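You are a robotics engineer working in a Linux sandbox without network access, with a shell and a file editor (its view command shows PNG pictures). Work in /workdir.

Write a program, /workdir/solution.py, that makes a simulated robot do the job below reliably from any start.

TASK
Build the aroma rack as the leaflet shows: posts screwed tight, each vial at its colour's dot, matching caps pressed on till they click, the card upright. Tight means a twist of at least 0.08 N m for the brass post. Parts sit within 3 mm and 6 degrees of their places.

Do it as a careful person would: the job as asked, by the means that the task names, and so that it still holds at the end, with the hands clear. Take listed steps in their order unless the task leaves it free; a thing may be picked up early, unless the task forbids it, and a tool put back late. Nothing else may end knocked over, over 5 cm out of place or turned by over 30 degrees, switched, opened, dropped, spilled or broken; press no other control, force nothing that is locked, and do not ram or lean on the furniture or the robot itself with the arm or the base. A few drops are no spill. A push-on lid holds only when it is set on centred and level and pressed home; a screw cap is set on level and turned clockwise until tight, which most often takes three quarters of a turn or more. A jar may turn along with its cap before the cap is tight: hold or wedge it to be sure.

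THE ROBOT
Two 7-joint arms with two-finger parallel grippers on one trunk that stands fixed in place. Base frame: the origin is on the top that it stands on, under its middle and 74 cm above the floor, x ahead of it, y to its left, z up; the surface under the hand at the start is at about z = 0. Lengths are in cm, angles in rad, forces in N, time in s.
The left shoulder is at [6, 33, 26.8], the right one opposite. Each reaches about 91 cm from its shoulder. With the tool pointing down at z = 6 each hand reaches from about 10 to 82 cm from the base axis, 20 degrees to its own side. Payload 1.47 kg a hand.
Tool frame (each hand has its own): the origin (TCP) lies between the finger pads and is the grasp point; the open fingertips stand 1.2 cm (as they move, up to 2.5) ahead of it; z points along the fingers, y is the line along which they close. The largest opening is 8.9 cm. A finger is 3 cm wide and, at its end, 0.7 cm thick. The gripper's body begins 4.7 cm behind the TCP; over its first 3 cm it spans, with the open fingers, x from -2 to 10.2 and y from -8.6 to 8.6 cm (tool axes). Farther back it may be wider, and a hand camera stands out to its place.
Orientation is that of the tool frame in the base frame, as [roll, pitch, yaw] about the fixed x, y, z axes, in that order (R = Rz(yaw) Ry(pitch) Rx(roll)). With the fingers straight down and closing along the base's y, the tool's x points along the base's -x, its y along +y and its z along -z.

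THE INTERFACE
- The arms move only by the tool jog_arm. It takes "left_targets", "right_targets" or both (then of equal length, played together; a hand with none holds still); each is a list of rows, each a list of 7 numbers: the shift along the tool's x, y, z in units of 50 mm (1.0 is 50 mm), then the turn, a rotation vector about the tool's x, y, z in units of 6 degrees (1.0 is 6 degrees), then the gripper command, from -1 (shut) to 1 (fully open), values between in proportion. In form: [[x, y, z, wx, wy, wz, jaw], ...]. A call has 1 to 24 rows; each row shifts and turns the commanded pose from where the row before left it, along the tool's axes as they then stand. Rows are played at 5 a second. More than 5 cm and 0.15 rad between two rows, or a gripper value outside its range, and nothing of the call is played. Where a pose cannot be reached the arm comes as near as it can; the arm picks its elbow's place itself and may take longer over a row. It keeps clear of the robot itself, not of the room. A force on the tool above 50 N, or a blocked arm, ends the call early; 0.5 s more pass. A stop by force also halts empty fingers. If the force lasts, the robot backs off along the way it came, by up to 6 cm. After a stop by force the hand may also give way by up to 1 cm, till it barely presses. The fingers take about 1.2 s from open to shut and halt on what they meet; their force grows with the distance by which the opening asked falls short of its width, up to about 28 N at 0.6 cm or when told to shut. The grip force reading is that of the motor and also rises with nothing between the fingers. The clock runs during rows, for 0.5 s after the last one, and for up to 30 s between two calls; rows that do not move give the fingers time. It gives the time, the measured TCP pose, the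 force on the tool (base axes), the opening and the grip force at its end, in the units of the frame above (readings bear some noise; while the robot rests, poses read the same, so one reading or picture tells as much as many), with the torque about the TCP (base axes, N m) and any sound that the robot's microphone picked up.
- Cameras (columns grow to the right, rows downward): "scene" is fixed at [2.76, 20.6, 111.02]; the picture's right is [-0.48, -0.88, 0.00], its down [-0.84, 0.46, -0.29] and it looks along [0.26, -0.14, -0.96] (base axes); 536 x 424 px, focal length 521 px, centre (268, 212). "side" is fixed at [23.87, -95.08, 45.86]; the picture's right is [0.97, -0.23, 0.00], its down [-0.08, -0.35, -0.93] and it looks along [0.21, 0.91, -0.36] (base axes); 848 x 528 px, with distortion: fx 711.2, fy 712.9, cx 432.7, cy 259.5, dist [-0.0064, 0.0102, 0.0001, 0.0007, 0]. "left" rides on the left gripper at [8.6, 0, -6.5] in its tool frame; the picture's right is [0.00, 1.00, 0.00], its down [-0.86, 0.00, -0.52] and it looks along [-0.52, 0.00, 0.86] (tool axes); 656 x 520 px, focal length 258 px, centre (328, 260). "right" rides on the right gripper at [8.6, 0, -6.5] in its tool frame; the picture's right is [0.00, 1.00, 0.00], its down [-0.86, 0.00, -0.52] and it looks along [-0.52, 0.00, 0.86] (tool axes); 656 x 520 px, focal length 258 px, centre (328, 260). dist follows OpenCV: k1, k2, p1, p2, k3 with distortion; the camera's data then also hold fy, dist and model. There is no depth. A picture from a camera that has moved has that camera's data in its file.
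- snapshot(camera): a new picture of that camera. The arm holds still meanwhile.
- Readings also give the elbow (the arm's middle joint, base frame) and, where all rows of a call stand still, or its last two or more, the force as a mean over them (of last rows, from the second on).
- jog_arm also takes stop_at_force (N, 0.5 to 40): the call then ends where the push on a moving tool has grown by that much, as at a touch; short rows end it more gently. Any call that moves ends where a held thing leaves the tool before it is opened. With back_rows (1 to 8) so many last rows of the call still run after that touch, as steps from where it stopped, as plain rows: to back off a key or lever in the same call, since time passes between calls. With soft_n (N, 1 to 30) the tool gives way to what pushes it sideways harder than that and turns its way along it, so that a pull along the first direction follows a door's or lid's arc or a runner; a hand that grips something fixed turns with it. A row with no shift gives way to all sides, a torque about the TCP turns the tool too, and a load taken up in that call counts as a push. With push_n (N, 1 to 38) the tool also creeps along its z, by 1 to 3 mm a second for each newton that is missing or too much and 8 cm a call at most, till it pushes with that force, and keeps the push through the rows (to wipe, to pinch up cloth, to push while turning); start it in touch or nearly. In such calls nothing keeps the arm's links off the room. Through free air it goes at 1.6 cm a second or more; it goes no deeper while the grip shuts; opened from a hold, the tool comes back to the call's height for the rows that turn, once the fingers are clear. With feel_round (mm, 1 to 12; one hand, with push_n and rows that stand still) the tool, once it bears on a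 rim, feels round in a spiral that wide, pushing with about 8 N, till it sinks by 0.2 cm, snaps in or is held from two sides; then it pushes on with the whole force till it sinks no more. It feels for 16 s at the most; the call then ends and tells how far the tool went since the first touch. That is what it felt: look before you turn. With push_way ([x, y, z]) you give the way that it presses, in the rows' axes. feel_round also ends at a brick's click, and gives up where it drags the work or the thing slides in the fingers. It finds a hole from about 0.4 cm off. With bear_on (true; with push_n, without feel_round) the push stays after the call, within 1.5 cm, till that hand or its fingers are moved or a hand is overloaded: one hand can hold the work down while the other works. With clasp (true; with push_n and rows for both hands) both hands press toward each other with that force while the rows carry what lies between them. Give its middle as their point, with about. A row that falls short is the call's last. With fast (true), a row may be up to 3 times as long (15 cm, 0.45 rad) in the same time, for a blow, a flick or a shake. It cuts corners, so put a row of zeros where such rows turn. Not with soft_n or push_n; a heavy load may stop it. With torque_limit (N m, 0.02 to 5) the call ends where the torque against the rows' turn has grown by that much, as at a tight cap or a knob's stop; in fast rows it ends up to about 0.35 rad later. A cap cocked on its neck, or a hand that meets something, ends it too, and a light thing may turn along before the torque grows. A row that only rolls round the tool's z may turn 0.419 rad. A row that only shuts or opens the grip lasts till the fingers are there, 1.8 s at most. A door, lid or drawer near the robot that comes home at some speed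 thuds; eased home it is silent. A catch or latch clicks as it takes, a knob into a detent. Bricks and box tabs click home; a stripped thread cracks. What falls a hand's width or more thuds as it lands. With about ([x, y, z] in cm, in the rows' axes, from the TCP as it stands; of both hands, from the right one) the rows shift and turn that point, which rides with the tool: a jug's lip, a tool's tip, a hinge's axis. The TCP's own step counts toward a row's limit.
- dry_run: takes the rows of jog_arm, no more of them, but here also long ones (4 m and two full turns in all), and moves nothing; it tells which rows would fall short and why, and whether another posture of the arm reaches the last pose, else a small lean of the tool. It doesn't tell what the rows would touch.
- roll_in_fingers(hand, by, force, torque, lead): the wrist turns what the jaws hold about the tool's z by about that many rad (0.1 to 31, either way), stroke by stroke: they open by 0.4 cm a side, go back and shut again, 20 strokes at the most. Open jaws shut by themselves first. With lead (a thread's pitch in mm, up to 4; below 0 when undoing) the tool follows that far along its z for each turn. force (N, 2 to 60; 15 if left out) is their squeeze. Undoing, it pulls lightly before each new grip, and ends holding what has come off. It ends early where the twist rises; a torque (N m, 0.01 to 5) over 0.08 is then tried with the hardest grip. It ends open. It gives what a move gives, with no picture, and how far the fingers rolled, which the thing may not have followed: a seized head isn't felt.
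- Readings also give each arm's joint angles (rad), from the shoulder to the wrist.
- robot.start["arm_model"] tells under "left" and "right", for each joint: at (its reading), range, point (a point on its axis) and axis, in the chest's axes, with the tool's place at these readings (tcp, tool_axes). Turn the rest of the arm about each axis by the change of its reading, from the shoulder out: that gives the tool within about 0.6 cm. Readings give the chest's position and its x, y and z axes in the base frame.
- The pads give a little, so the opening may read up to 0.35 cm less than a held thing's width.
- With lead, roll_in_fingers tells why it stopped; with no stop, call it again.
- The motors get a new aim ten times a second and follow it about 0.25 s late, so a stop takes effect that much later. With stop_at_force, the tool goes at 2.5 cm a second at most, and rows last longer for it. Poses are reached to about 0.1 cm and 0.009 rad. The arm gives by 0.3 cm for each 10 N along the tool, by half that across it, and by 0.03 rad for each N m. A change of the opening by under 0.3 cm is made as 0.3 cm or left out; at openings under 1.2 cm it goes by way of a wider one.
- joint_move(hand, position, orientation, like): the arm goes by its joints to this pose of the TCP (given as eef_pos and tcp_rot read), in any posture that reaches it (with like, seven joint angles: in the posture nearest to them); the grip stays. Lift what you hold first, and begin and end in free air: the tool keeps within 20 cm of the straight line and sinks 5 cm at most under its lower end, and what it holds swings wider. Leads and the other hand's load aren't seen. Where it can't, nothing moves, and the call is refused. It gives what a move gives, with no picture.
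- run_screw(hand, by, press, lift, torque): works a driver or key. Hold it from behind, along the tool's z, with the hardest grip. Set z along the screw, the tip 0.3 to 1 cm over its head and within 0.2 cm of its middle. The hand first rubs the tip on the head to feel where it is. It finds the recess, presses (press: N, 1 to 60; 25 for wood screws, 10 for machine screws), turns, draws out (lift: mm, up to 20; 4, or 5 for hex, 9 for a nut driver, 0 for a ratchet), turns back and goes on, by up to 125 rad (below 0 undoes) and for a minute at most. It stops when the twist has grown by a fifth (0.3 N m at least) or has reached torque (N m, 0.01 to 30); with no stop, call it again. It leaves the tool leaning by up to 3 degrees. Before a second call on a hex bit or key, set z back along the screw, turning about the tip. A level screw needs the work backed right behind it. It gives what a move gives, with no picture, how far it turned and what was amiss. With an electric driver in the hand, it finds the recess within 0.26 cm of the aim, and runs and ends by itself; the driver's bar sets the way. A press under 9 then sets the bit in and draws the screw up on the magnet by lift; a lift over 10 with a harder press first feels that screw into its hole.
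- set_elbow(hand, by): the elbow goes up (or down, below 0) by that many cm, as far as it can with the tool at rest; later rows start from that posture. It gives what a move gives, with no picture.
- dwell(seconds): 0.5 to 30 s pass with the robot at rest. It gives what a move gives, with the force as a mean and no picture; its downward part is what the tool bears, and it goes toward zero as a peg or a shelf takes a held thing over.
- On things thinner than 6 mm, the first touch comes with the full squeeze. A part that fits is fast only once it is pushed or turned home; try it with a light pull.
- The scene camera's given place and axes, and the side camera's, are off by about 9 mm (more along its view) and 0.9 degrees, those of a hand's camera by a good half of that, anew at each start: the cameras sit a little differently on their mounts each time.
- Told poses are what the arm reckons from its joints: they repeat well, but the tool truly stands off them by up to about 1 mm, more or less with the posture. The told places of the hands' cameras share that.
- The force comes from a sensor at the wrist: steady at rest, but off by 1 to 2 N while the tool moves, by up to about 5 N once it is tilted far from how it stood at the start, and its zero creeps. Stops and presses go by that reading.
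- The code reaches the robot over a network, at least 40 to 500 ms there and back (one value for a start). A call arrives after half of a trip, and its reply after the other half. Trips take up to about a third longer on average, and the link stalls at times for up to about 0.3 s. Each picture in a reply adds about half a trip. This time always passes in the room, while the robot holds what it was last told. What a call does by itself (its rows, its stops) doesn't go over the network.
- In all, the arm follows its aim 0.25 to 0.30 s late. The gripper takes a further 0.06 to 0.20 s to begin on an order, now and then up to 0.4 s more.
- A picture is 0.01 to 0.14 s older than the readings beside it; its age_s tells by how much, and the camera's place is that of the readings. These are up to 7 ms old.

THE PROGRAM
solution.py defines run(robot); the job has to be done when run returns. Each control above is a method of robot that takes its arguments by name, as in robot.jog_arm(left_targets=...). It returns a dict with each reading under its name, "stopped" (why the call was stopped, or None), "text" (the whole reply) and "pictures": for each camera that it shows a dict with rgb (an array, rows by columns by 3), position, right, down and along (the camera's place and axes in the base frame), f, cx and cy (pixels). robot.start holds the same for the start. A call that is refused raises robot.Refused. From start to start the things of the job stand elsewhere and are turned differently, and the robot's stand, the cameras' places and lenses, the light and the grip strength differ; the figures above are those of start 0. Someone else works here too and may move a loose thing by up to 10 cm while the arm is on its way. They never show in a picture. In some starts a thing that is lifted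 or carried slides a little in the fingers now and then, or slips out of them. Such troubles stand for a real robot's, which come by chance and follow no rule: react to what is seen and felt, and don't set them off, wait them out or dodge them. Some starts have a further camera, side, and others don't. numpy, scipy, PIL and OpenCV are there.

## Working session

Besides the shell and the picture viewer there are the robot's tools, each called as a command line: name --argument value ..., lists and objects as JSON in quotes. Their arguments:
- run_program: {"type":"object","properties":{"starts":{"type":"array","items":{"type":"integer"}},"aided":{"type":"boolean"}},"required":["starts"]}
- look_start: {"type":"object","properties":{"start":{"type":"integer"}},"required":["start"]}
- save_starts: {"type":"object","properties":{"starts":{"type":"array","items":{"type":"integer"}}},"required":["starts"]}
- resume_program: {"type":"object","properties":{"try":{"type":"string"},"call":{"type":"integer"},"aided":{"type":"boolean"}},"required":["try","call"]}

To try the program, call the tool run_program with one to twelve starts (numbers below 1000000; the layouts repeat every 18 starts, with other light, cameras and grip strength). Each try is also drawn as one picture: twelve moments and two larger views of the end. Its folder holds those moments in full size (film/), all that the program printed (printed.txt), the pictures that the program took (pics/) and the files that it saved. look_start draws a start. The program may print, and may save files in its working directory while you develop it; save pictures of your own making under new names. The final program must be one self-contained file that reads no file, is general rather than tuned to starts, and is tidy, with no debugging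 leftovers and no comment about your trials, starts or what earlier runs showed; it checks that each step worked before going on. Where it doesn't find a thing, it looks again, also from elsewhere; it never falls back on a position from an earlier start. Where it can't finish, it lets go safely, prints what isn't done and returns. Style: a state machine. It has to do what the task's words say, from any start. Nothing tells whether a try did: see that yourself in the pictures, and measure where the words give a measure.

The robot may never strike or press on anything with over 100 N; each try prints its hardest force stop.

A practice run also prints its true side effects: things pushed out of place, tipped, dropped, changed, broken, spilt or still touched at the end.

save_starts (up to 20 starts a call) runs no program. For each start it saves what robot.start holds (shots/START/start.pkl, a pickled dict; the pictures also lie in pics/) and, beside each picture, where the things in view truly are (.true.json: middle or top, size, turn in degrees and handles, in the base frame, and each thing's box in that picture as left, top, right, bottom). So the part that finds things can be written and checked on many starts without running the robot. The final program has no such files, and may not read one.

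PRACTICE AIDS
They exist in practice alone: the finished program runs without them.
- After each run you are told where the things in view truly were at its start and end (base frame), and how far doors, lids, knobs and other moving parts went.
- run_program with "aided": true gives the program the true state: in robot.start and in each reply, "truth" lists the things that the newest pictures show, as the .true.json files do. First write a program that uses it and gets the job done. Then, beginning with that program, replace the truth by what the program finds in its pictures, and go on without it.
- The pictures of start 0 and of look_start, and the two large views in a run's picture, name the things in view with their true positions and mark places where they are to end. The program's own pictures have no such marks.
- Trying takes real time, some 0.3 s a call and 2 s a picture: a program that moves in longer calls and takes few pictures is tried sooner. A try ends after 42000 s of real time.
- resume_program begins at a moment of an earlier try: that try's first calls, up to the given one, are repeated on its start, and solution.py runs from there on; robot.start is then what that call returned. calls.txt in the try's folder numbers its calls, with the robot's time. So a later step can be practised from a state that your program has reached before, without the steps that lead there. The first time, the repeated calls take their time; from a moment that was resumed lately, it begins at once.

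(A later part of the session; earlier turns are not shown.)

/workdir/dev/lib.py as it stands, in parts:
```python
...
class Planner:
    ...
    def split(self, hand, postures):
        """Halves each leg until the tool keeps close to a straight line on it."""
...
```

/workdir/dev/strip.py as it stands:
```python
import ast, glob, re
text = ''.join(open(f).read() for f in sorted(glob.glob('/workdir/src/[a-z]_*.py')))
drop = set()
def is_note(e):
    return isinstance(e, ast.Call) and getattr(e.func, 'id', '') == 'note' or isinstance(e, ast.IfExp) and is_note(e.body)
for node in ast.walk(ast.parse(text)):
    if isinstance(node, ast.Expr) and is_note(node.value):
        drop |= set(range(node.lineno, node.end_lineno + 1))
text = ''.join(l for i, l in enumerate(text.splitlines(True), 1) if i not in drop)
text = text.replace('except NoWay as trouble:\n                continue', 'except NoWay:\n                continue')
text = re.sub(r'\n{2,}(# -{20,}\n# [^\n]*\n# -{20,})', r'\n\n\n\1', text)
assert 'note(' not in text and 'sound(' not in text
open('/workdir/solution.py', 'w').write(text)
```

```bash
cd /workdir; cat src/z_job.py
```

```text
# ---------------------------------------------------------------------------------------------
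# The job as a state machine
# ---------------------------------------------------------------------------------------------

TRIES_PER_PART, RECOVERIES = 16, 30


class Job:
    """Each state is a method that gives the next one; a trouble in any of them leads to recover."""

    def __init__(self, robot):
        self.world = World()
        self.body = Body(robot, Planner(robot.start, self.world))
        self.eyes = Eyes(self.body)
        self.hands = Hands(self.body, self.eyes)
        self.fitter = Fitter(self.hands)
        self.part = self.seat = self.carry = self.trouble = self.failed = None
        self.tries, self.hemmed_in = Counter(), []

    def run(self):
        state = self.survey
        while state is not None:
            try:
                state = state()
            except Trouble as trouble:
                note("TROUBLE", state.__name__, trouble)
                self.trouble, self.failed = trouble, state
                state = self.stop if isinstance(trouble, Hopeless) else self.recover

    def survey(self):
        """Finds the board and the base, calibrates the cameras on the base, then finds all parts."""
        world, eyes = self.world, self.eyes
        world.board, views = None, eyes.survey("right")
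        world.board = guess = find_board(views) if views else None
        views += eyes.survey("left")
        world.board = find_board(views) if views else None
        if world.board is None:
            raise Trouble("the work board is not to be seen")
        if guess is None or gap(guess, world.board)[0] > 3:
            views += eyes.survey("left")
        world.place(world.base, find_base(views, world, TopView()))
        if world.base.pose is None:
            raise Trouble("the base is not to be seen")
        eyes.calibrate(views)
        world.board = fit(OUTLINES["board"], world.board, views, doubt_of(0.5, 1e-3, 1e-4, 0.01), WIDE)
        world.dots = dot_colours(world.base.pose, views)
        if world.dots is None:
            raise Trouble("the dots on the base cannot be read")
        for parts in ([world.rail], [world.card], world.vials, world.caps, world.posts):
            eyes.detect(parts, views, fallen=parts is world.posts)
        return self.choose

    def choose(self):
        """Goes on with the first part in the leaflet's order that is not in its place.

        A post across the board's edge would roll away at the least nudge, so it is made safe first.
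        """
        world = self.world
        todo = [part for part in world.parts if not part.done]
        unsure = [part for part in world.parts if part.seat is None and (part.pose is None or part.doubted)]
        if not todo and not unsure:
            return self.inspect
        perched = [part for part in todo if part not in unsure + self.hemmed_in and world.is_perched(part)]
        alike = perched or [part for part in todo if part.kind == todo[0].kind]
        self.part = unsure[0] if unsure else min(alike, key=self.hemmed_in.count)
        self.tries[self.part] += 1
        if self.tries[self.part] > TRIES_PER_PART:
            raise Hopeless(f"the {self.part.name} could not be fitted")
        return self.locate if unsure else self.plan

    def locate(self):
        part = self.part
        if part.pose is None or not self.eyes.study(part):
            self.eyes.seek(part)
        part.doubted = False
        return self.choose

    def plan(self):
        part, grips = self.part, self.hands.grips
        if is_fallen(part) and not self.eyes.study(part):
            return self.choose
        if part is self.world.base:
            self.seat, self.carry = None, grips.base_carry()
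            if self.carry is None:
                part.done = True
                return self.choose
        elif self.world.seat_under(part) is not None:
            self.seat = self.world.seat_under(part)
            self.carry = grips.carry(part, [(0.0, part.pose)], SEAT_GRIPS[part.kind])
            if self.carry is None:
                raise Hopeless(f"the {part.name} cannot be reached in its seat")
            return self.revisit
        else:
            self.seat, self.carry = grips.next_carry(part, self.world.free_seats(part))
            if self.carry is None:
                self.hemmed_in.append(part)
                return self.push if self.hemmed_in.count(part) > 1 else self.choose
        note("PLAN", part.name, "seat" if self.seat is not None else self.carry.place.frame[:3, 2:].T, self.carry.hand,
             self.carry.cost, self.carry.grip.cost, self.carry.pick.cost, self.carry.pick.rise)
        return self.take

    def push(self):
        """Slides a part that the fingers cannot get around into the open."""
        self.carry = self.hands.grips.push(self.part)
        if self.carry is None:
            raise Hopeless(f"the {self.part.name} cannot be gripped")
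        note("PUSH", self.part.name, self.carry.hand, self.carry.cost, (self.carry.place.frame - self.part.pose)[:3, 3])
        self.hands.push(self.part, self.carry)
        return self.choose

    def take(self):
        self.hands.approach(self.part, self.carry)
        self.hands.lift()
        return self.set_down if self.seat is None else self.insert

    def revisit(self):
        """Goes back to a part that stands in its seat but is not yet as it should be."""
        note("REVISIT", self.part.name)
        self.hands.approach(self.part, self.carry)
        return self.fastening()

    def fastening(self):
        states = {"post": self.screw, "cap": self.press, "card": self.steady}
        return self.let_go if self.hands.is_by_edges else states.get(self.part.kind, self.let_go)

    def set_down(self):
        self.hands.set_down(self.carry.place, self.carry.place.frame)
        self.part.done = self.part is self.world.base
        return self.choose

    def insert(self):
        self.fitter.insert(self.seat)
        return self.fastening()

    def screw(self):
        if not self.fitter.screw(self.seat):
            raise Lost(self.part, "does not get tight")
        return self.verify

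    def press(self):
        if not self.fitter.press():
            raise Lost(self.part, "does not click")
        return self.verify

    def steady(self):
        self.fitter.steady(self.seat)
        return self.verify

    def let_go(self):
        self.hands.release(self.world.base.pose @ self.seat)
        return self.verify

    def verify(self):
        """Looks whether the part has stayed in its seat, now that the fingers are off it."""
        part, hand = self.part, self.hands.hand
        self.body.back_off(hand)
        views = [self.eyes.snap(hand)]
        self.fitter.sight(self.seat, views[0])
        note("verify", self.fitter.presence(part, self.seat, views), part=part, frame=self.world.base.pose @ self.seat)
        if self.fitter.presence(part, self.seat, views) < SURE / 2:
            raise Lost(part, "has not stayed in its seat")
        if part.kind == "card" and self.tries[part] < 12 and abs(self.fitter.lean(self.seat, views)) > 2 * UPRIGHT:
            raise Lost(part, "leans in its slot")
        part.seat, part.done = self.seat, True
        self.world.set_base(self.world.base.pose)
        return self.choose

    def recover(self):
        """Gets the hand out of the way, with a held part put back where it came from."""
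        if self.world.dots is None:
            self.tries["survey"] += 1
            return self.survey if self.tries["survey"] < 3 else self.stop
        if isinstance(self.trouble, Lost):
            self.trouble.part.doubted = True
        if self.failed in (self.take, self.revisit, self.push):
            self.hands.grips.shun(self.part, self.carry, self.carry.pick)
        elif self.failed in (self.set_down, self.insert) and self.hands.is_holding:
            self.hands.grips.shun(self.part, self.carry, self.carry.place)
            self.world.base.doubted |= self.failed == self.insert
        self.tries["recover"] += 1
        if self.tries["recover"] > RECOVERIES:
            return self.stop
        if self.hands.is_holding:
            return self.put_aside if self.failed == self.put_back else self.put_back
        self.hands.withdraw()
        return self.choose

    def put_back(self):
        self.hands.put_back()
        return self.choose

    def put_aside(self):
        self.hands.put_aside()
        self.hands.withdraw()
        return self.choose

    def inspect(self):
        """Looks the finished rack over from both sides."""
        world, eyes, views = self.world, self.eyes, []
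        for x in (-10, 6):
            views += eyes.look_at(apply(world.base.pose, (x, 0, 9)), views, world.parts, distances=(19, 24))
        if not views or not eyes.confirm(world.base, views, SURE / 2):
            raise Lost(world.base, "is not at its place")
        note("inspect", *[self.fitter.presence(part, part.seat, views) for part in [world.rail, *world.caps, world.card]], part=world.card, frame=world.card.pose)
        loose = [part for part in [world.rail, *world.caps, world.card]
                 if eyes.in_view(part, views) > 0.45 and self.fitter.presence(part, part.seat, views) < SURE / 2]
        for part in loose:
            part.seat, part.done, part.doubted = None, False, True
        if loose:
            raise Lost(loose[0], "is no longer in its seat")
        return self.stop

    def stop(self):
        """Lets go of what is held, takes the hands clear and tells what is not done."""
        hands = self.hands
        steps = [lambda: hands.is_holding and hands.put_back(), lambda: hands.is_holding and hands.put_aside(),
                 hands.withdraw, lambda: self.body.park("left"), lambda: self.body.park("right")]
        for step in steps:
            try:
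                step()
            except Trouble as trouble:
                print(f"While stopping: {trouble}.")
        missing = [part.name for part in self.world.parts if not part.done]
        print(f"Not done ({self.trouble}): {', '.join(missing)}." if missing else "The aroma rack is built.")


def run(robot):
    Job(robot).run()
```

```bash
cd /workdir; cat src/k_fit.py src/h_eyes.py
```

```text
# ---------------------------------------------------------------------------------------------
# Fitting parts to the rack
# ---------------------------------------------------------------------------------------------

# How far above its seat a part first meets the rack, and how far above it may come to rest.
ENTRY = {"post": STUD_HEIGHT, "rail": POST_LENGTH - POST_SHOULDER, "vial": POCKET_DEPTH + POST_SHOULDER + RAIL[2],
         "cap": 1.3, "card": HOLDER[2]}
HOME = {"post": 0.62, "rail": 0.25, "vial": 0.3, "cap": 0.45, "card": 0.7}
ON_POINT, UPRIGHT = 0.96, 1.4 * DEG
TIGHT, THREAD, PRESSES = 0.12, 1.0, (24, 33, 40)


class Fitter:
    """Lowers a held part into its seat on the rack and fastens it there."""

    def __init__(self, hands):
        self.hands, self.body, self.eyes, self.world = hands, hands.body, hands.eyes, hands.world

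    def sight(self, seat, view):
        """Where the view shows the seat to be; a cap's seat goes with its vial, which has some play."""
        world, eyes, part = self.world, self.eyes, self.hands.part
        least = 0.3 if part is world.rail else 0.12
        if eyes.in_view(world.base, [view]) > least and not eyes.confirm(world.base, [view], SURE / 2):
            raise Lost(world.base, "is not at its place")
        frame = world.base.pose @ seat
        if part.kind == "cap":
            score, vial = eyes.refit(world.vials[COLOURS.index(part.colour)], [view])
            aside = (apply(vial, STOPPER[1] * EZ) - frame[:3, 3]) * (1, 1, 0)
            note("vial top", score, aside, part=world.vials[COLOURS.index(part.colour)], frame=vial)
            frame = shifted(frame, aside) if score > SURE and length(aside) < 0.35 else frame
        return self.hands.matched(frame, self.hands.carry.place.frame)

    def peer(self):
        """A view of the base past the held rail, which hides it from straight above."""
        hand, across = self.hands.hand, self.world.base.pose[:3, 1]
        self.body.move(hand, shifted(self.body.aim[hand], math.copysign(8.0, across[0]) * across), stop_at_force=TOUCH)
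        return self.hands.check_load()

    def insert(self, seat):
        """Lowers the held part into the seat, having looked where that is from afar and from close by."""
        hands, kind = self.hands, self.hands.part.kind
        view = hands.bring(hands.carry.place)
        frame = self.sight(seat, self.peer() if kind == "rail" else view)
        over = ENTRY[kind] + (2.0 if kind == "cap" else 0.9)
        if kind == "card":
            hands.gauge(self.world.base.pose @ shifted(seat, -2.0 * EY))
            self.body.go(hands.hand, shifted(self.body.aim[hands.hand], over * EZ), speed=4)
        self.body.go(hands.hand, shifted(hands.tool_for(frame), over * EZ), stop_at_force=TOUCH)
        frame = self.sight(seat, hands.check_load())
        if kind == "post":
            hands.lower(frame, ENTRY[kind], ON_POINT)
            if self.coax(frame):
                return
            self.body.go(hands.hand, shifted(self.body.aim[hands.hand], 0.9 * EZ), speed=3, stop_at_force=TOUCH)
            frame = self.sight(seat, hands.check_load())
        hands.lower(frame, ENTRY[kind], HOME[kind])

    def coax(self, frame):
        """Works a post that has caught on the point of its stud down onto it; tells whether it went."""
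        body, hands, hand = self.body, self.hands, self.hands.hand
        rolls = [0.08] * 5 + [-0.08] * 10 + [0.08] * 5
        wiggle = [body.row(hand, np.eye(4), flat_pose(0, 0, 0, roll)) for roll in rolls], dict(push_n=7, soft_n=2)
        spiral = body.still_rows(hand, 4), dict(push_n=9, feel_round=2)
        for rows, options in (wiggle, spiral, wiggle, spiral):
            if hands.height_over(frame) < HOME["post"]:
                break
            body.call("jog_arm", **{hand + "_targets": rows}, **options)
            body.take_aim(hand)
            hands.feel_load()
            note("coax", list(options), hands.height_over(frame), body.force(hand), sound(body))
        return hands.height_over(frame) < HOME["post"]

    def screw(self, seat):
        """Turns the post down its stud; tells whether it came to bear the torque."""
        body, hand = self.body, self.hands.hand
        wrist, tight = body.posture(hand)[6], False
        self.world.place(self.hands.part, self.world.base.pose @ seat)
        body.load[hand] = None
        for _ in range(4):
            reply = body.call("roll_in_fingers", hand=hand, by=20.0, force=15, torque=TIGHT, lead=THREAD)
            note("roll", sound(body), self.body.tool(hand)[:3, 3] - body.aim[hand][:3, 3])
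            tight = "torque" in (reply["stopped"] or "")
            if tight:
                break
        body.take_aim(hand)
        self.hands.release(self.world.base.pose @ seat)
        back = (wrist - body.posture(hand)[6]) * body.planner.arms[hand].wrist_sense
        body.go(hand, *[body.aim[hand] @ flat_pose(0, 0, 0, back * step / 4) for step in (1, 2, 3, 4)])
        return tight

    def press(self):
        """Lets go of the cap on its vial and presses it with the shut fingertips; tells whether it clicked."""
        body, hands, hand = self.body, self.hands, self.hands.hand
        cap = hands.held_pose() if hands.is_holding else hands.part.pose
        hands.release(cap)
        top = pose(apply(cap, (CAP_HEIGHT + reach_of_tips(0.0)) * EZ), body.aim[hand][:3, :3])
        body.go(hand, shifted(body.aim[hand], (CAP_HEIGHT + 0.6) * EZ), speed=4, settle=0)
        body.set_jaw(hand, 0.0)
        body.go(hand, shifted(top, 0.5 * EZ), speed=4)
        for force in PRESSES:
            if self.has_clicked():
                break
            body.move(hand, shifted(top, -1.8 * EZ), speed=1.0, stop_at_force=force)
            note("press", force, body.tool(hand)[:3, 3] - top[:3, 3], body.force(hand), sound(body))
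        return self.has_clicked()

    def has_clicked(self):
        return any(word in sound for sound in self.body.heard for word in ("snap", "click"))

    def steady(self, seat):
        """Lets go of the card in its slot and rights it between the barely open fingers while it leans."""
        body, hands, hand = self.body, self.hands, self.hands.hand
        frame = hands.matched(self.world.base.pose @ seat, hands.carry.place.frame)
        if not hands.is_holding:
            body.go(hand, frame @ hands.carry.grip.tool, speed=2, stop_at_force=TOUCH)
        hands.release(frame)
        for attempt in range(9):
            body.rest()
            lean = self.lean(seat, [self.eyes.snap(hand)])
            if abs(lean) < UPRIGHT:
                return
            if attempt:
                body.go(hand, shifted(body.aim[hand], math.copysign(0.06, lean) * frame[:3, 1]), speed=1)
            body.set_jaw(hand, CARD[1] + 0.06)
            note("guided", body.opening(hand))
            body.rest(1.0)
            body.set_jaw(hand, hands.carry.grip.opening)

    def lean(self, seat, views):
        """By what angle about its lower edge the card leans in the slot."""
        slot = self.world.base.pose @ seat
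        _, frame = fit_card_in_slot(slot, views, self.world.things([self.world.card]), across=0.03)
        note("lean", turn_vector(slot[:3, :3].T @ frame[:3, :3])[0] / DEG, part=self.world.card, frame=frame)
        return turn_vector(slot[:3, :3].T @ frame[:3, :3])[0]

    def presence(self, part, seat, views):
        """How well the views bear out that the part is in its seat, from 0 to 1."""
        frame, hiders = self.world.base.pose @ seat, self.world.things([part])
        outline, doubt = OUTLINES[part.kind], doubt_of(0.03, 0.2, 0.004, 0.003)
        fits = [fit(outline, shifted(frame, rise * EZ), views, doubt, hiders=hiders) for rise in (0.0, 0.5, 1.0)]
        return max(merit(part, found, views, hiders) - 0.08 * (found[2, 3] - frame[2, 3]) for found in fits)


# ---------------------------------------------------------------------------------------------
# Looking
# ---------------------------------------------------------------------------------------------

CAMERA, SIGHT = np.array([8.6, 0, -6.5]), unit([-0.27, 0, 0.96])
# Where the right hand looks over its half of the table (x, y, yaw in degrees); the left mirrors it.
SURVEY = ((32, -36, 0), (28, -46, 90), (26, -18, -90), (24, -8, 0), (42, -12, 0), (30, -10, 100))
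# Places on the right that the survey shows badly or not at all; those on the left mirror them.
NOOKS = ((2, -20), (4, -46), (-6, -32), (14, -52), (12, -24), (12, 0), (34, -52), (54, -20), (54, 0))
# From which sides each camera looks at the base to be calibrated (yaw, pitch, roll in degrees).
CALIBRATION = ((-100, 22, 0), (-100, -22, 0), (0, 0, 25), (0, 0, -25), (100, 22, 0), (100, -22, 0))
# From which merit on a part counts as seen, and as seen beyond doubt.
SURE, CLEAR = 0.4, 0.8
SHIFTS = symmetric(*np.arange(0.55, 10.5, 0.55))


def camera_pose(picture):
    axes = np.array([picture["right"], picture["down"], picture["along"]], float).T
    return pose(picture["position"], Rotation.from_matrix(axes).as_matrix())


def aimed_at(point, rotation, distance):
    return pose(point - rotation @ (CAMERA + distance * SIGHT), rotation)


class Eyes:
    """Takes pictures with the hand cameras and keeps the world's poses true to them."""

    def __init__(self, body):
        self.body, self.planner, self.world = body, body.planner, body.planner.world
        self.mounts = {hand: np.eye(4) for hand in HANDS}
        self.tool_from_camera = {hand: inverse(camera_pose(body.reading["pictures"][hand])) @ body.tool(hand)
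                                 for hand in HANDS}

    def snap(self, hand):
        picture = self.body.robot.snapshot(camera=hand)["pictures"][hand]
        told = camera_pose(picture)
        return View(picture, told, hand, told @ self.tool_from_camera[hand], self.body.opening(hand), self.mounts)

    def visit(self, hands, tools, costs):
        """Takes a picture from the cheapest of the tool poses that a hand gets to; gives [view] or []."""
        body, tools, options = self.body, np.array(tools), []
        free = np.flatnonzero(np.min(self.planner.hand_gaps(tools, OPEN), 0) > 1.9)
        free = free[np.argsort(np.asarray(costs)[free], kind="stable")[:40]]
        for hand in hands if len(free) else ():
            postures, strain = self.planner.postures(hand, tools[free, None], OPEN)
            effort = 0.1 * np.abs(postures - body.posture(hand)).max(1) + 0.4 * body.is_parked(hand)
            options += [(cost, hand, tools[index], posture) for cost, index, posture
                        in zip(strain + effort + np.asarray(costs)[free], free, postures) if cost < np.inf]
        for _, hand, tool, posture in sorted(options, key=lambda option: option[0])[:2]:
            try:
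                body.reach(hand, tool, posture, OPEN)
            except NoWay as trouble:
                note("visit", trouble)
                continue
            return [self.snap(hand)]
        note("no view", hands, tools[0, :3, 3])
        return []

    def survey(self, hand, lean=-15):
        side, views = 1 if hand == "right" else -1, []
        for x, y, yaw in SURVEY:
            tools = [pose((x, (y + inward) * side, 24), tool_down(yaw * side * DEG, lean * DEG))
                     for inward in (0, 4, 8, 12)]
            views += self.visit([hand], tools, 0.1 * np.arange(4))
        return views

    def calibrate(self, views):
        """Finds how the cameras sit on the hands by looking at the base from many sides."""
        world, close = self.world, []
        target = apply(world.base.pose, (ROW_X, 0, BASE[2]))
        for hand in sorted(HANDS, key=self.body.is_parked):
            bearing = heading(target - self.planner.arms[hand].foot)
            for yaw, pitch, roll in CALIBRATION:
                tools = [aimed_at(target, tool_down(bearing + (yaw + swing) * DEG, pitch * share * DEG,
                                                    roll * share * DEG), distance)
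                         for distance, share, swing in itertools.product((18, 22), (1, 0.6), (0, 20, -20))]
                close += self.visit([hand], tools, 0.1 * np.arange(len(tools)))
        frame, doubt = world.base.pose, doubt_of(1, 0.6, 0.06, 0.05)
        for _ in range(3):
            frame = fit(OUTLINES["base"], frame, views + close, doubt, WIDE, calibrate=MOUNT_DOUBT)
        score = merit(world.base, frame, close or views, [])
        note("calibrated", score, len(close), *[np.r_[m[:3, 3], turn_vector(m[:3, :3]) / DEG] for m in self.mounts.values()],
             part=world.base, frame=frame)
        if score < 0.6:
            self.mounts.update({hand: np.eye(4) for hand in HANDS})
            raise Trouble("the cameras could not be calibrated")
        world.set_base(frame)
        self.confirm(world.base, close or views)

    def look_at(self, point, earlier=(), without=(), axis=None, distances=(15, 19, 24)):
        """A close, unhindered view of the point, from another side than the earlier views and across the axis."""
        tools = np.array([aimed_at(point, tool_down(yaw * DEG, pitch * DEG), distance) for distance in distances
                          for yaw in range(0, 360, 30) for pitch in (-30, -15, 0, 15)])
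        eyes = (tools @ (*CAMERA, 1))[:, :3]
        sights = unit(eyes - point)
        costs = 0.04 * np.linalg.norm(eyes - point, axis=1) + 2 * np.maximum(0, 0.85 - sights[:, 2])
        for view in earlier:
            costs += 3 * np.maximum(0, 0.7 - np.linalg.norm(sights - unit(view.frame[:3, 3] - point), axis=1))
        if axis is not None:
            costs += 2 * np.abs(sights @ axis)
        around = point + np.vstack([np.zeros(3), 1.5 * np.eye(3)[:2], -1.5 * np.eye(3)[:2]])
        solids = [solid for solid in self.world.things(without) + self.world.frame + self.world.room()
                  if solid.distance(point) < 25]
        costs += [0.6 * np.any([solid.hides(around, eye) for solid in solids] or [[False]], 0).sum() for eye in eyes]
        return self.visit(HANDS, tools, costs)

    def study(self, part):
        """Looks closely at a part from two sides and fits it afresh; tells whether it is there."""
        views, fallen, axis = [], is_fallen(part), part.pose[:3, 2]
        if part.kind == "cap":
            axis = unit(np.cross(EZ, axis))
        for _ in range(2):
            views += self.look_at(middle_of(part), views, [part], axis if fallen else None)
        if fallen and views:
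            part.pose = best_fallen(part, [part.pose], views, self.world, self.world.things([part]))
        self.review(views, [part])
        return bool(views) and (self.confirm(part, views) or self.detect([part], views, middle_of(part)))

    def appearance(self, part):
        """The part's outline and what may hide it; base and rail count as one once they are joined."""
        world = self.world
        if part is world.base and world.rail.seat is not None:
            return OUTLINES["rack"], world.things([world.base, world.rail])
        if part is world.card and is_lying(part.pose):
            return OUTLINES["dotted card"], world.things([part])
        return OUTLINES[part.kind], world.things([part])

    def fitted(self, part, frame, views):
        """Fits a resting part from the given pose: how well that holds, and the pose found."""
        outline, hiders = self.appearance(part)
        for slot in self.world.card_slots() if part.kind == "card" else ():
            distance, angle = gap(slot, frame)
            if distance < 1.0 and angle < 10 * DEG:
                return fit_card_in_slot(slot, views, hiders)
        if part.kind not in PAINTED:
            loose = tilt(frame) > 0.7 * DEG
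            doubt = doubt_of(0.3, 0.05 if loose else 0.005, 0.01 if loose else 0.0005, 0.03)
            frame = fit(outline, frame, views, doubt, hiders=hiders)
            if part is self.world.card:
                frame = laid_flat(frame, self.world)
        elif is_fallen(part):
            frame = fit_lying(outline, frame, middle_of(part, frame), views, NEAR, hiders, 0.02, 0.01)
        else:
            frame = fit(outline, frame, views, doubt_of(0.4, 0.005, 0.003, 1e-3), hiders=hiders)
        return merit(part, frame, views, hiders, outline), frame

    def refit(self, part, views):
        """Fits a resting part again from where it was: how well that holds, and its pose.

        Base and rail still fit fairly well after a shift along their length, so such shifts are tried too.
        """
        score, frame = self.fitted(part, part.pose, views)
        if part.kind in ("base", "rail") and SURE / 3 < score < CLEAR:
            other = max((self.fitted(part, frame @ pose(shift * EX), views) for shift in SHIFTS),
                        key=lambda found: found[0])
            if other[0] > max(SURE, score + 0.06):
                return other
        return score, frame

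    def confirm(self, part, views, least=SURE):
        """Moves a resting part to where the views show it; tells whether it is about where it was."""
        score, frame = self.refit(part, views)
        note("confirm", part.name, score, frame[:3, 3] - part.pose[:3, 3], part=part, frame=frame)
        moved = length(middle_of(part, frame) - middle_of(part))
        if score > least:
            self.world.place(part, frame)
        return score > least and moved < 1.5

    def in_view(self, part, views):
        """How much of the part's outline the views should show."""
        (outline, hiders), farthest = self.appearance(part), 28 + 0.5 * SHAPES[part.kind][0].half[0]
        return max([len(outline.seen(part.pose, view, hiders)[0]) / len(outline.points) for view in views
                    if length(view.frame[:3, 3] - middle_of(part)) < farthest], default=0)

    def review(self, views, without):
        """Brings the board and the loose parts up to date that the views show well; notes those that are gone."""
        world = self.world
        if views:
            world.board = fit(OUTLINES["board"], world.board, views, doubt_of(0.03, 1e-3, 1e-4, 3e-4), CLOSE,
                              hiders=world.things())
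        for part in world.parts:
            if part not in without and part.pose is not None and part.seat is None and self.in_view(part, views) > 0.45:
                score, frame = self.refit(part, views)
                if score > SURE:
                    world.place(part, frame)
                elif score < SURE / 2:
                    note("doubt", part.name, score, part=part, frame=part.pose)
                    part.doubted = True

    def detect(self, parts, views, around=None, fallen=True):
        """Searches the views for parts of one kind, all over or around a point; tells whether all were found."""
        world, kind = self.world, parts[0].kind
        top = TopView() if around is None else patch_around(around, 16 + SHAPES[kind][0].half[0])
        for part in parts:
            if part.pose is not None:
                part.last = middle_of(part)
            world.place(part, None)
        if kind not in PAINTED:
            finder = {"base": find_base, "rail": find_rail, "card": find_card}[kind]
            world.place(parts[0], finder(views, world, top))
        else:
            frames = find_standing(parts, views, world, top)
            found = allot(parts, frames, views, world)
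            for group in [parts] if kind == "post" else [[part] for part in parts]:
                if fallen and (kind == "post" or found.get(group[0], (0,))[0] < 0.55):
                    frames += find_fallen(group, views, world, top)
            for part, (score, frame) in (allot(parts, frames, views, world) if fallen else found).items():
                note("detect", part.name, score, frame[:3, 3], part=part, frame=frame) if score < 0.55 or len(parts) == 1 else None
                world.place(part, frame if score > SURE else None)
                part.doubted = score < 0.55
        return all(part.pose is not None for part in parts)

    def seek(self, part):
        """Looks for a part: where it was last, then all over the table, then in every nook."""
        last, views = part.last if part.pose is None else middle_of(part), []
        if last is not None:
            last = np.array([*last[:2], 1.5])
            for distances in ((26, 30), (26, 30), (20, 26, 32)):
                views += self.look_at(last, views, [part], distances=distances)
                if len(views) > 1 and self.detect([part], views, last):
                    return
            for hand in sorted(HANDS, key=self.body.is_parked):
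                views = self.survey(hand, -5)
                if views and self.detect([part], views):
                    return
        side = 1 if part.kind in ("cap", "card") else -1
        for x, y in [(x, y * mirror) for mirror in (side, -side) for x, y in NOOKS]:
            point = np.array([x, y, 1.0])
            views = self.look_at(point, distances=(22, 28, 34))
            views += self.look_at(point, views, distances=(22, 28, 34))
            if views and self.detect([part], views, point):
                return
        raise Hopeless(f"the {part.name} is nowhere to be seen")
```

```bash
cd /workdir; cat src/a_head.py src/c_world.py src/e_body.py
```

```text
"""Builds the aroma rack: base, posts, rail, vials, caps and card, in the leaflet's order.

Lengths are in cm, angles in rad, forces in N.  A pose is a 4 x 4 matrix in the base frame.
"""
import itertools
import math
from collections import Counter, namedtuple

import cv2
import numpy as np
from scipy.optimize import linear_sum_assignment
from scipy.sparse.csgraph import dijkstra
from scipy.spatial.transform import Rotation

HANDS = ("left", "right")
OTHER = {"left": "right", "right": "left"}
EX, EY, EZ = np.eye(3)
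DEG = math.pi / 180


# ---------------------------------------------------------------------------------------------
# Geometry
# ---------------------------------------------------------------------------------------------

def turn(vector):
    return Rotation.from_rotvec(vector).as_matrix()


def turn_vector(matrix):
    return Rotation.from_matrix(matrix).as_rotvec()


def pose(position=(0, 0, 0), rotation=None):
    result = np.eye(4)
    result[:3, 3] = position
    if rotation is not None:
        result[:3, :3] = rotation
    return result


def flat_pose(x, y, z, yaw=0.0):
    return pose((x, y, z), turn(EZ * yaw))


def inverse(frame):
    return pose(-frame[:3, :3].T @ frame[:3, 3], frame[:3, :3].T)


def apply(frame, points):
    return np.asarray(points, float) @ frame[:3, :3].T + frame[:3, 3]


def shifted(frame, shift):
    result = np.array(frame)
    result[..., :3, 3] += shift
    return result


def twist(step):
    """The pose of a small step given as shift and rotation vector."""
    return pose(step[:3], turn(step[3:]))


def unit(vector):
    vector = np.asarray(vector, float)
    return vector / np.maximum(np.linalg.norm(vector, axis=-1, keepdims=True), 1e-9)


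def length(vector):
    return float(np.linalg.norm(vector))


def symmetric(*angles):
    return [sign * angle for angle in angles for sign in ((1, -1) if angle else (1,))]


def heading(vector):
    return math.atan2(vector[1], vector[0])


def level(angle):
    return np.array([math.cos(angle), math.sin(angle), 0.0])


def angle_between(a, b):
    return math.acos(np.clip(unit(a) @ unit(b), -1, 1))


def align(a, b):
    """The shortest rotation that takes direction a to direction b."""
    axis = np.cross(a, b)
    if length(axis) < 1e-9:
        axis = np.cross(a, EX if abs(unit(a)[0]) < 0.9 else EY)
    return turn(unit(axis) * angle_between(a, b))


def axis_pose(position, axis):
    return pose(position, align(EZ, axis))


def lying_pose(position, yaw):
    """A pose whose z is level and points toward the yaw, with its y up."""
    return pose(position, np.column_stack([np.cross(EZ, level(yaw)), EZ, level(yaw)]))


def tilt(frame):
    return angle_between(frame[:3, 2], EZ)


def is_lying(frame):
    return abs(frame[2, 2]) < 0.7


def tool_down(yaw, pitch=0.0, roll=0.0):
    """Fingers down, camera toward yaw; pitch > 0 lowers the camera, roll leans over a finger."""
    return turn(EZ * yaw) @ np.diag([1.0, -1.0, -1.0]) @ turn(-EY * pitch) @ turn(EX * roll)


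def gap(a, b):
    """Distance and angle between two poses."""
    return length(a[:3, 3] - b[:3, 3]), length(turn_vector(a[:3, :3].T @ b[:3, :3]))


def between(a, b, share):
    step = turn_vector(a[:3, :3].T @ b[:3, :3]) * share
    return pose(a[:3, 3] + (b[:3, 3] - a[:3, 3]) * share, a[:3, :3] @ turn(step))


# ---------------------------------------------------------------------------------------------
# The kit, the work board and the room
# ---------------------------------------------------------------------------------------------
# A part's frame has its origin in the middle of its foot and z up; x runs along the base (toward
# the card slot), the rail and the card.

BOARD = np.array([32.0, 80.0, 0.9])
BOARD_TOP = BOARD[2]
BOARD_CUPS = [(-2.5, 25), (-5.5, 32), (4.5, 25), (-12.5, 32), (1.5, 32)]
BOARD_RINGS = [(-10.4, 25), (-10.4, -25)]
BOARD_CARD_STAND = (9.5, -28)
CUP_RADIUS, CUP_HEIGHT, RING_RADIUS, RING_HEIGHT = 1.72, 2.2, 1.33, 1.0
CARD_STAND = np.array([1.5, 6.0, 1.2])

BASE = np.array([38.0, 7.8, 2.2])
RAIL = np.array([28.0, 4.0, 0.9])
CARD = np.array([7.0, 0.3, 9.0])
# The card's coloured dots, which both of its faces bear, and their radius.
CARD_DOTS, CARD_DOT_RADIUS = np.array([(2.13, CARD[1] / 2, 6.6 - 1.1 * row) for row in range(5)]), 0.4
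HOLES = 4.4 * np.arange(-2, 3)
HOLE_RADIUS, PIN_HOLE_RADIUS, PIN_HOLE_X = 1.275, 0.42, 12.6
ROW_X, ROW_Y, DOT_Y, DOT_Z = -4.0, 0.3, -2.81, 2.265
DOT_RADIUS, DOT_RIM_RADIUS, POCKET_DEPTH = 0.65, 0.87, 1.0
STUD_RADIUS, STUD_HEIGHT = 0.3, 1.0
SLOT_X, HOLDER = 14.38, np.array([7.96, 1.18, 1.18])
POST_RADIUS, POST_SHOULDER, PIN_RADIUS, PIN_TOP, POST_LENGTH = 0.79, 4.2, 0.385, 5.2, 5.6
VIAL_RADIUS, BAND, STOPPER_RADIUS, STOPPER, VIAL_LENGTH = 1.21, (6.28, 8.48), 0.96, (8.65, 9.6), 9.7
CAP_RADIUS, CAP_BORE, CAP_RIM, CAP_HEIGHT, CAP_SEAT = 1.33, 1.0, 1.74, 1.85, 8.58
HEIGHTS = {"base": BASE[2], "rail": RAIL[2], "card": CARD[2], "post": POST_LENGTH, "vial": VIAL_LENGTH,
           "cap": CAP_HEIGHT}
COLOURS = ("red", "yellow", "green", "purple", "black")


class Solid:
    """A box, or a cylinder about its z, given by its middle's pose and its half sizes."""

    def __init__(self, frame, half, is_round=False):
        self.frame, self.half, self.is_round = frame, np.array(half, float), is_round
        self.extent = np.abs(frame[:3, :3]) @ self.half
        self.ball = (*frame[:3, 3], length(self.half))

    def moved(self, frame):
        return Solid(frame @ self.frame, self.half, self.is_round)

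    def distance(self, points):
        local = (points - self.frame[:3, 3]) @ self.frame[:3, :3]
        if self.is_round:
            beyond = np.stack([np.hypot(local[..., 0], local[..., 1]), np.abs(local[..., 2])], -1)
            beyond -= self.half[1:]
        else:
            beyond = np.abs(local) - self.half
        return np.linalg.norm(np.maximum(beyond, 0), axis=-1) + np.minimum(beyond.max(-1), 0)

    def hides(self, points, eye, slack=0.04):
        """Which of the points lie behind the solid as seen from the eye."""
        start = (points - self.frame[:3, 3]) @ self.frame[:3, :3]
        way = (eye - self.frame[:3, 3]) @ self.frame[:3, :3] - start + 1e-9
        half = self.half - slack
        a, b = (-half - start) / way, (half - start) / way
        enter, leave = np.minimum(a, b), np.maximum(a, b)
        if self.is_round:
            square = (way[:, :2] ** 2).sum(1)
            nearest = -(start * way)[:, :2].sum(1) / square
            chord = (half[0] ** 2 - (start[:, :2] ** 2).sum(1)) / square + nearest ** 2
            chord = np.sign(chord) * np.sqrt(np.abs(chord))
            enter[:, 0], leave[:, 0] = nearest - chord, nearest + chord
        return np.maximum(enter.max(1), 0) < np.minimum(leave.min(1), 1)


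def near_sight(solids, points, eye):
    """Those of the solids that come near enough to the lines from the points to the eye to hide any."""
    balls, middle = np.array([solid.ball for solid in solids]), points.mean(0)
    offsets, way = balls[:, :3] - middle, eye - middle
    offsets -= np.outer(np.clip(offsets @ way / (way @ way), 0, 1), way)
    spread = np.linalg.norm(points - middle, axis=1).max()
    return itertools.compress(solids, np.linalg.norm(offsets, axis=1) < balls[:, 3] + spread)


def box(size, x=0.0, y=0.0, z=0.0):
    return Solid(pose((x, y, z + size[2] / 2)), np.array(size) / 2)


def cylinder(radius, height, x=0.0, y=0.0, z=0.0):
    return Solid(pose((x, y, z + height / 2)), (radius, radius, height / 2), True)


def clearance(solids, spheres, limit=6.0):
    """The least gap between the solids and each set of spheres, at most the limit."""
    points, radii = spheres[..., :3].reshape(-1, 3), spheres[..., 3].ravel()
    gaps = np.full(len(points), limit)
    pad = radii + limit
    low, high = points.min(0) - pad.max(), points.max(0) + pad.max()
    for solid in solids:
        middle = solid.frame[:3, 3]
        if (middle + solid.extent < low).any() or (middle - solid.extent > high).any():
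            continue
        near = np.flatnonzero(points[:, 2] - pad < middle[2] + solid.extent[2])
        for axis in (1, 0):
            near = near[np.abs(points[near, axis] - middle[axis]) < pad[near] + solid.extent[axis]]
        gaps[near] = np.minimum(gaps[near], solid.distance(points[near]) - radii[near])
    return gaps.reshape(spheres.shape[:-1]).min(-1)


def place_spheres(frames, spheres):
    """The spheres as they stand in each of the frames."""
    centres = np.swapaxes(frames[..., :3, :3] @ spheres[:, :3].T, -1, -2) + frames[..., None, :3, 3]
    return np.concatenate([centres, np.broadcast_to(spheres[:, 3:], centres.shape[:-1] + (1,))], -1)


def sphere_grid(xs, ys, zs, radius):
    return np.array([point + (radius,) for point in itertools.product(xs, ys, zs)], float)


SHAPES = {
    "base": [box(BASE), box(HOLDER, SLOT_X, ROW_Y, BASE[2])] + [
        cylinder(STUD_RADIUS, STUD_HEIGHT, ROW_X + x, ROW_Y, BASE[2]) for x in (-PIN_HOLE_X, PIN_HOLE_X)],
    "rail": [box(RAIL)],
    "card": [box(CARD)],
    "post": [cylinder(POST_RADIUS, POST_SHOULDER), cylinder(PIN_RADIUS, POST_LENGTH)],
    "vial": [cylinder(VIAL_RADIUS, BAND[1]), cylinder(STOPPER_RADIUS, STOPPER[1])],
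    "cap": [cylinder(CAP_RADIUS, CAP_RIM)]}
COVERS = {
    "base": sphere_grid(np.linspace(-18.5, 18.5, 32), (-3.4, 0, 3.4), (0.6, 1.6), 0.6),
    "rail": sphere_grid(np.linspace(-13.6, 13.6, 30), (-1.55, 1.55), (0.45,), 0.45),
    "card": sphere_grid(np.linspace(-3.3, 3.3, 7), (0,), np.linspace(0.2, 8.8, 6), 0.2),
    "post": sphere_grid((0,), (0,), np.linspace(0.8, 4.8, 6), POST_RADIUS),
    "vial": sphere_grid((0,), (0,), np.linspace(1.2, 8.5, 8), VIAL_RADIUS),
    "cap": np.array([tuple(0.45 * level(a))[:2] + (0.92, 0.92) for a in np.arange(6) * 60 * DEG])}
MAST = [cylinder(5.2, 5.5), cylinder(4.2, 10), box((20, 6.4, 3.8), -2.5, 0, 9.4),
        Solid(axis_pose((-8.4, 0, 40), (-13.8, 0, 56)), (2.5, 2.5, 30), True),
        box((24, 22, 40), -12, 0, 68)]


class Part:
    """One part of the kit; pose is None while its place is unknown."""

    def __init__(self, kind, colour=None, number=None):
        self.kind, self.colour, self.pose = kind, colour, None
        self.name = " ".join(str(word) for word in (colour, kind, number) if word)
        self.last = self.seat = None
        self.done = self.doubted = False

    def solids(self):
        return [] if self.pose is None else [solid.moved(self.pose) for solid in SHAPES[self.kind]]


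class World:
    """What is known about the places of the parts, the board and the room around it."""

    def __init__(self):
        self.board, self.least_y, self.frame, self.feet = None, -13.0, list(MAST), []
        self.base, self.rail, self.card = Part("base"), Part("rail"), Part("card")
        self.posts = [Part("post", number=number) for number in (1, 2)]
        self.vials = [Part("vial", colour) for colour in COLOURS]
        self.caps = [Part("cap", colour) for colour in COLOURS]
        self.parts = [self.base, *self.posts, self.rail, *self.vials, *self.caps, self.card]
        self.dots = None

    def set_base(self, frame):
        """Places the base and every part that is seated on it."""
        self.base.pose = frame
        for part in self.parts:
            if part.seat is not None:
                part.pose = None if frame is None else frame @ part.seat

    def place(self, part, frame):
        if part is self.base:
            self.set_base(frame)
        part.pose, part.doubted = frame, False

    def free_seats(self, part):
        """Where the part may go, as poses on the base."""
        if part.kind == "post":
            seats = [flat_pose(ROW_X + x, ROW_Y, BASE[2]) for x in (-PIN_HOLE_X, PIN_HOLE_X)]
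            return [seat for seat in seats if not any(np.array_equal(post.seat, seat) for post in self.posts)]
        if part.kind == "rail":
            return [flat_pose(ROW_X, ROW_Y, BASE[2] + POST_SHOULDER)]
        if part.kind == "card":
            return [flat_pose(SLOT_X, ROW_Y, BASE[2])]
        height = BASE[2] - POCKET_DEPTH + (CAP_SEAT if part.kind == "cap" else 0)
        return [flat_pose(ROW_X + HOLES[self.dots.index(part.colour)], ROW_Y, height)]

    def seat_under(self, part):
        """The free seat in which the part stands already, if there is one."""
        for seat in self.free_seats(part):
            off = inverse(self.base.pose @ seat) @ part.pose
            if length(off[:2, 3]) < 0.35 and off[2, 3] < 0.7 and tilt(off) < 7 * DEG:
                return seat
        return None

    def card_slots(self):
        """The card's poses in its stand on the board and in its slot on the base."""
        stand = self.board @ flat_pose(*BOARD_CARD_STAND, BOARD_TOP, -math.pi / 2)
        return [stand] + ([] if self.base.pose is None else [self.base.pose @ self.free_seats(self.card)[0]])

    def on_board(self, points, inset=0.0):
        local = apply(inverse(self.board), points)
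        return (np.abs(local[..., :2]) < BOARD[:2] / 2 - inset).all(-1)

    def is_perched(self, part):
        """Whether the part is a post that lies across the board's edge."""
        ends = apply(part.pose, [-0.8 * EZ, (POST_LENGTH + 0.8) * EZ])
        return part.kind == "post" and is_lying(part.pose) and self.on_board(ends).sum() == 1

    def floor(self, points):
        """The height of what bears a thing at these places: the base, the board or the table."""
        heights = np.where(self.on_board(points), BOARD_TOP, 0.0)
        if self.base.pose is None:
            return heights
        on_base = (np.abs(apply(inverse(self.base.pose), points)[..., :2]) < BASE[:2] / 2).all(-1)
        return np.where(on_base, self.base.pose[2, 3] + BASE[2], heights)

    def ground(self):
        table = [box((400, 400, 20), z=-20)]
        return table + ([box((44, 100, 12), 32, -3)] if self.board is None else [box(BOARD).moved(self.board)])

    def holders(self):
        if self.board is None:
            return []
        solids = [cylinder(CUP_RADIUS, CUP_HEIGHT, x, y, BOARD_TOP) for x, y in BOARD_CUPS]
        solids += [cylinder(RING_RADIUS, RING_HEIGHT, x, y, BOARD_TOP) for x, y in BOARD_RINGS]
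        solids.append(box(CARD_STAND, *BOARD_CARD_STAND, BOARD_TOP))
        return [solid.moved(self.board) for solid in solids]

    def room(self):
        """Walls, sill and leaflet around the board, or around all its likely places while unseen."""
        slope = turn(EY * math.atan2(14.6, 26.5))
        leaflet = Solid(pose(np.array([24.7, -38.5, 13.25]) + slope @ (4, 0, 0), slope), (4.2, 22, 15.6))
        solids = [box((200, 20, 200), 0, 72), box((20, 300, 200), 49), box((12, 150, 6), 39, -49, 30),
                  leaflet, box((16, 44, 12), 32, -38.5)]
        boards = [flat_pose(29, y, 0) for y in (self.least_y, 9)] if self.board is None else [self.board]
        return [solid.moved(board) for board in boards for solid in solids]

    def things(self, without=()):
        return self.feet + self.holders() + [s for part in self.parts if part not in without for s in part.solids()]


# ---------------------------------------------------------------------------------------------
# Moving
# ---------------------------------------------------------------------------------------------

ROW_SHIFT, ROW_TURN, ROW_TIME, CALL_ROWS = 5.0, 6 * DEG, 0.2, 24


class Body:
    """The robot's controls in terms of poses, with its readings and what each hand holds."""

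    def __init__(self, robot, planner):
        self.robot, self.planner = robot, planner
        self.reading, self.heard = robot.start, []
        self.aim = {hand: self.tool(hand) for hand in HANDS}
        self.jaw = {hand: OPEN for hand in HANDS}
        self.load = {hand: None for hand in HANDS}
        self.retreat = {hand: None for hand in HANDS}
        self.trail = {hand: [] for hand in HANDS}

    def tool(self, hand):
        rotation = Rotation.from_euler("xyz", self.reading[hand + "_tcp_rot"]).as_matrix()
        return pose(self.reading[hand + "_eef_pos"], rotation)

    def posture(self, hand):
        return np.array(self.reading[hand + "_joint angles"], float)

    def opening(self, hand):
        return self.reading[hand + "_gripper_width"]

    def force(self, hand):
        return np.array(self.reading.get(hand + "_mean force", self.reading[hand + "_contact_force"]), float)

    def call(self, control, **arguments):
        try:
            self.reading = getattr(self.robot, control)(**arguments)
        except self.robot.Refused as refusal:
            raise NoWay(f"{control} was refused: {refusal}") from None
        self.heard += [line for line in self.reading["text"].splitlines() if line.startswith("heard")]
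        return self.reading

    def rest(self, seconds=0.5):
        self.call("dwell", seconds=seconds)

    def take_aim(self, hand):
        """Takes the measured pose for the commanded one; right for a hand that nothing pushes."""
        self.aim[hand] = self.tool(hand)

    def row(self, hand, start, end):
        step = inverse(start) @ end
        jaw = float(np.clip(2 * self.jaw[hand] / OPEN - 1, -1, 1))
        return [*(step[:3, 3] / ROW_SHIFT).tolist(), *(turn_vector(step[:3, :3]) / ROW_TURN).tolist(), jaw]

    def still_rows(self, hand, count):
        return [self.row(hand, np.eye(4), np.eye(4))] * count

    def move(self, hand, *targets, speed=12.0, settle=1, **options):
        """Straight lines through the targets; tells whether they were all played."""
        poses = [self.aim[hand]]
        for target in targets:
            start = poses[-1]
            distance, angle = gap(start, target)
            count = max(1, math.ceil(distance / (speed * ROW_TIME)), math.ceil(angle / min(0.14, speed / 60)))
            poses += [between(start, target, (step + 1) / count) for step in range(count)]
        rows = [self.row(hand, a, b) for a, b in zip(poses, poses[1:])] + self.still_rows(hand, settle)
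        for first in range(0, len(rows), CALL_ROWS):
            reply = self.call("jog_arm", **{hand + "_targets": rows[first:first + CALL_ROWS]}, **options)
            if reply["stopped"] or "out of reach" in reply["text"]:
                self.take_aim(hand)
                return False
        self.aim[hand] = poses[-1]
        return True

    def go(self, hand, *targets, **options):
        """A move through free air, which has to arrive."""
        if not self.move(hand, *targets, **options):
            raise Trouble(f"the {hand} hand was stopped: {self.reading['stopped'] or 'out of reach'}")
        distance, angle = gap(self.tool(hand), self.aim[hand])
        if distance > 0.25 or angle > 0.02:
            self.take_aim(hand)

    def set_jaw(self, hand, opening):
        self.jaw[hand] = opening
        self.call("jog_arm", **{hand + "_targets": self.still_rows(hand, 2)})
        return self.opening(hand)

    def back_off(self, hand):
        """Rises straight up to where the hand began its way down among the things."""
        top, self.retreat[hand] = self.retreat[hand], None
        if top is not None:
            self.go(hand, shifted(self.aim[hand], max(0.0, top[2, 3] - self.aim[hand][2, 3]) * EZ), speed=8)

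    def swing(self, hand, posture, target=None, halvings=2):
        """One joint move; where the robot refuses it, it is tried in two halves."""
        tool = self.planner.arms[hand].tool(posture[None])[0] if target is None else target
        angles = Rotation.from_matrix(tool[:3, :3]).as_euler("xyz")
        try:
            reply = self.call("joint_move", hand=hand, position=tool[:3, 3].tolist(),
                              orientation=angles.tolist(), like=posture.tolist())
        except NoWay:
            if not halvings:
                raise
            self.swing(hand, (self.posture(hand) + posture) / 2, None, halvings - 1)
            return self.swing(hand, posture, target, halvings - 1)
        self.aim[hand] = tool
        if reply["stopped"] or gap(self.tool(hand), tool)[0] > 0.5:
            self.take_aim(hand)
            raise Trouble(f"the {hand} arm was stopped: {reply['stopped']}")

    def travel(self, hand, goal, target=None):
        """Brings the arm into the goal posture by joint moves, each checked from where it starts."""
        planner, route = self.planner, []
        self.back_off(hand)
        state = max(self.opening(hand), 1.0), self.load[hand], self.posture(OTHER[hand])
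        for _ in range(12):
            if not route or not planner.is_free(hand, self.posture(hand), route[0], *state):
                route = planner.route(hand, self.posture(hand), goal, self.trail[hand], *state)
            posture = route.pop(0)
            self.trail[hand].append(self.posture(hand))
            self.swing(hand, posture, None if route else target)
            if not route:
                return
        raise NoWay(f"the {hand} arm does not get into its posture")

    def is_parked(self, hand):
        return self.tool(hand)[2, 3] > 55

    def park(self, hand):
        if not self.is_parked(hand):
            self.travel(hand, PARKED)

    def reach(self, hand, target, posture, opening=None):
        """Parks the other arm and brings the tool to the target in the given posture, with that opening."""
        self.park(OTHER[hand])
        if opening is not None and opening < self.jaw[hand]:
            self.back_off(hand)
            self.set_jaw(hand, opening)
        self.travel(hand, posture, target)
        if opening is not None:
            self.set_jaw(hand, opening)
```

```bash
cd /workdir; grep -H "lowered" runs/0{29,30,42,44}_*/printed.txt | python3 -c "
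import sys,re
rows=[]
for l in sys.stdin:
    m=re.search(r'lowered\s+\(([^)]*)\)\s+\[([^\]]*)\]',l)
    if m:
        z=float(m.group(2).replace(',',' ').split()[2])
        rows.append((z,l.strip()[:220]))
rows.sort()
print(len(rows))
for r in rows[:8]: print(r[1])
"; cat dev/note.py dev/tail.py dev/build.sh
```

```text
0

import pickle, os, sys
np.set_printoptions(precision=2, suppress=True, linewidth=200)
TRUTH = {}
NAMES = dict(zip(COLOURS, ('cherry', 'lemon', 'mint', 'violet', 'pepper')))
class Spy:
    def __init__(self, robot):
        self._r = robot; self.start = robot.start; self.Refused = robot.Refused; self.n = 0; self.t = 0; self.pics = 0
        TRUTH['spy'] = self
    def __getattr__(self, name):
        f = getattr(self._r, name)
        def g(**k):
            self.n += 1; self.pics += name == 'snapshot'
            try: r = f(**k)
            except self.Refused as e:
                if name == 'joint_move':
                    b = TRUTH['eyes'].body
                    note('REFUSED', k['hand'], 'from', b.posture(k['hand']), 'like', np.array(k['like']), 'at', np.array(k['position']), 'other', b.posture(OTHER[k['hand']]), b.opening(k['hand']))
                raise
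            self.t = r.get('t', self.t)
            if r.get('truth'): TRUTH['now'] = r['truth']
            if name == 'snapshot' and 'eyes' in TRUTH:
                e = TRUTH['eyes']; h = k['camera']; p = dict(r['pictures'][h]); p['rgb'] = cv2.imencode('.png', np.asarray(p['rgb']))[1]
                with open('state.pkl', 'ab') as f_:
                    pickle.dump(dict(n=self.pics, hand=h, pic=p, mounts=dict(e.mounts), tfc=e.tool_from_camera[h], opening=e.body.opening(h), board=e.world.board,
                        poses={q.name: q.pose for q in e.world.parts}, seats={q.name: q.seat for q in e.world.parts}, truth=r.get('truth'), load=e.body.load[h] and (e.body.load[h][0].name, e.body.load[h][1]),
                        q={x: e.body.posture(x) for x in HANDS}), f_)
            return r
        return g
def note(*a, part=None, frame=None):
    extra = ''
    if part is not None and 'now' in TRUTH:
        name = {'vial': NAMES.get(part.colour), 'cap': part.colour}.get(part.kind, part.kind)
        c = middle_of(part, frame)
        ts = [t for t in TRUTH['now'] if name in t['name']]
        if ts:
            t = min(ts, key=lambda t: length(c - t['centre'])); extra = f"| err {c - t['centre']} tilt {t['tilt']} est {tilt(frame)/DEG:.1f}"
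            if a[0] == 'in hand':
                b = TRUTH['eyes'].body; h = [h for h in HANDS if b.load[h]][0]; extra += f" true in hand {apply(inverse(b.tool(h)), t['centre'])}"
    s = TRUTH.get('spy')
    if s is None: return
    with open('log.txt', 'a') as f_:
        print(' '.join(str(y) for y in [f'[{s.n} {s.t:.0f}s p{s.pics}]', *[f'{x:.2f}' if isinstance(x, (float, np.floating)) else x for x in a], extra]).replace('\n', ''), file=f_)

def sound(body):
    known = ('left_', 'right_', 'chest', 't:')
    return ' | '.join(l for l in body.reading['text'].splitlines() if not l.startswith(known) and not l.startswith('stopped in row'))

def run(robot):
    job = Job(Spy(robot)); TRUTH['eyes'] = job.eyes
    job.run(); note('END')
#!/bin/bash
# build.sh dev | final | file
cd /workdir; cat src/[a-z]_*.py dev/note.py > dev/lib.py
if [ "$1" = final ]; then python dev/strip.py; elif [ "$1" = dev ]; then cat dev/lib.py dev/tail.py > solution.py; else cat dev/lib.py $1 > solution.py; fi
python -c "import ast;ast.parse(open('solution.py').read())"
```

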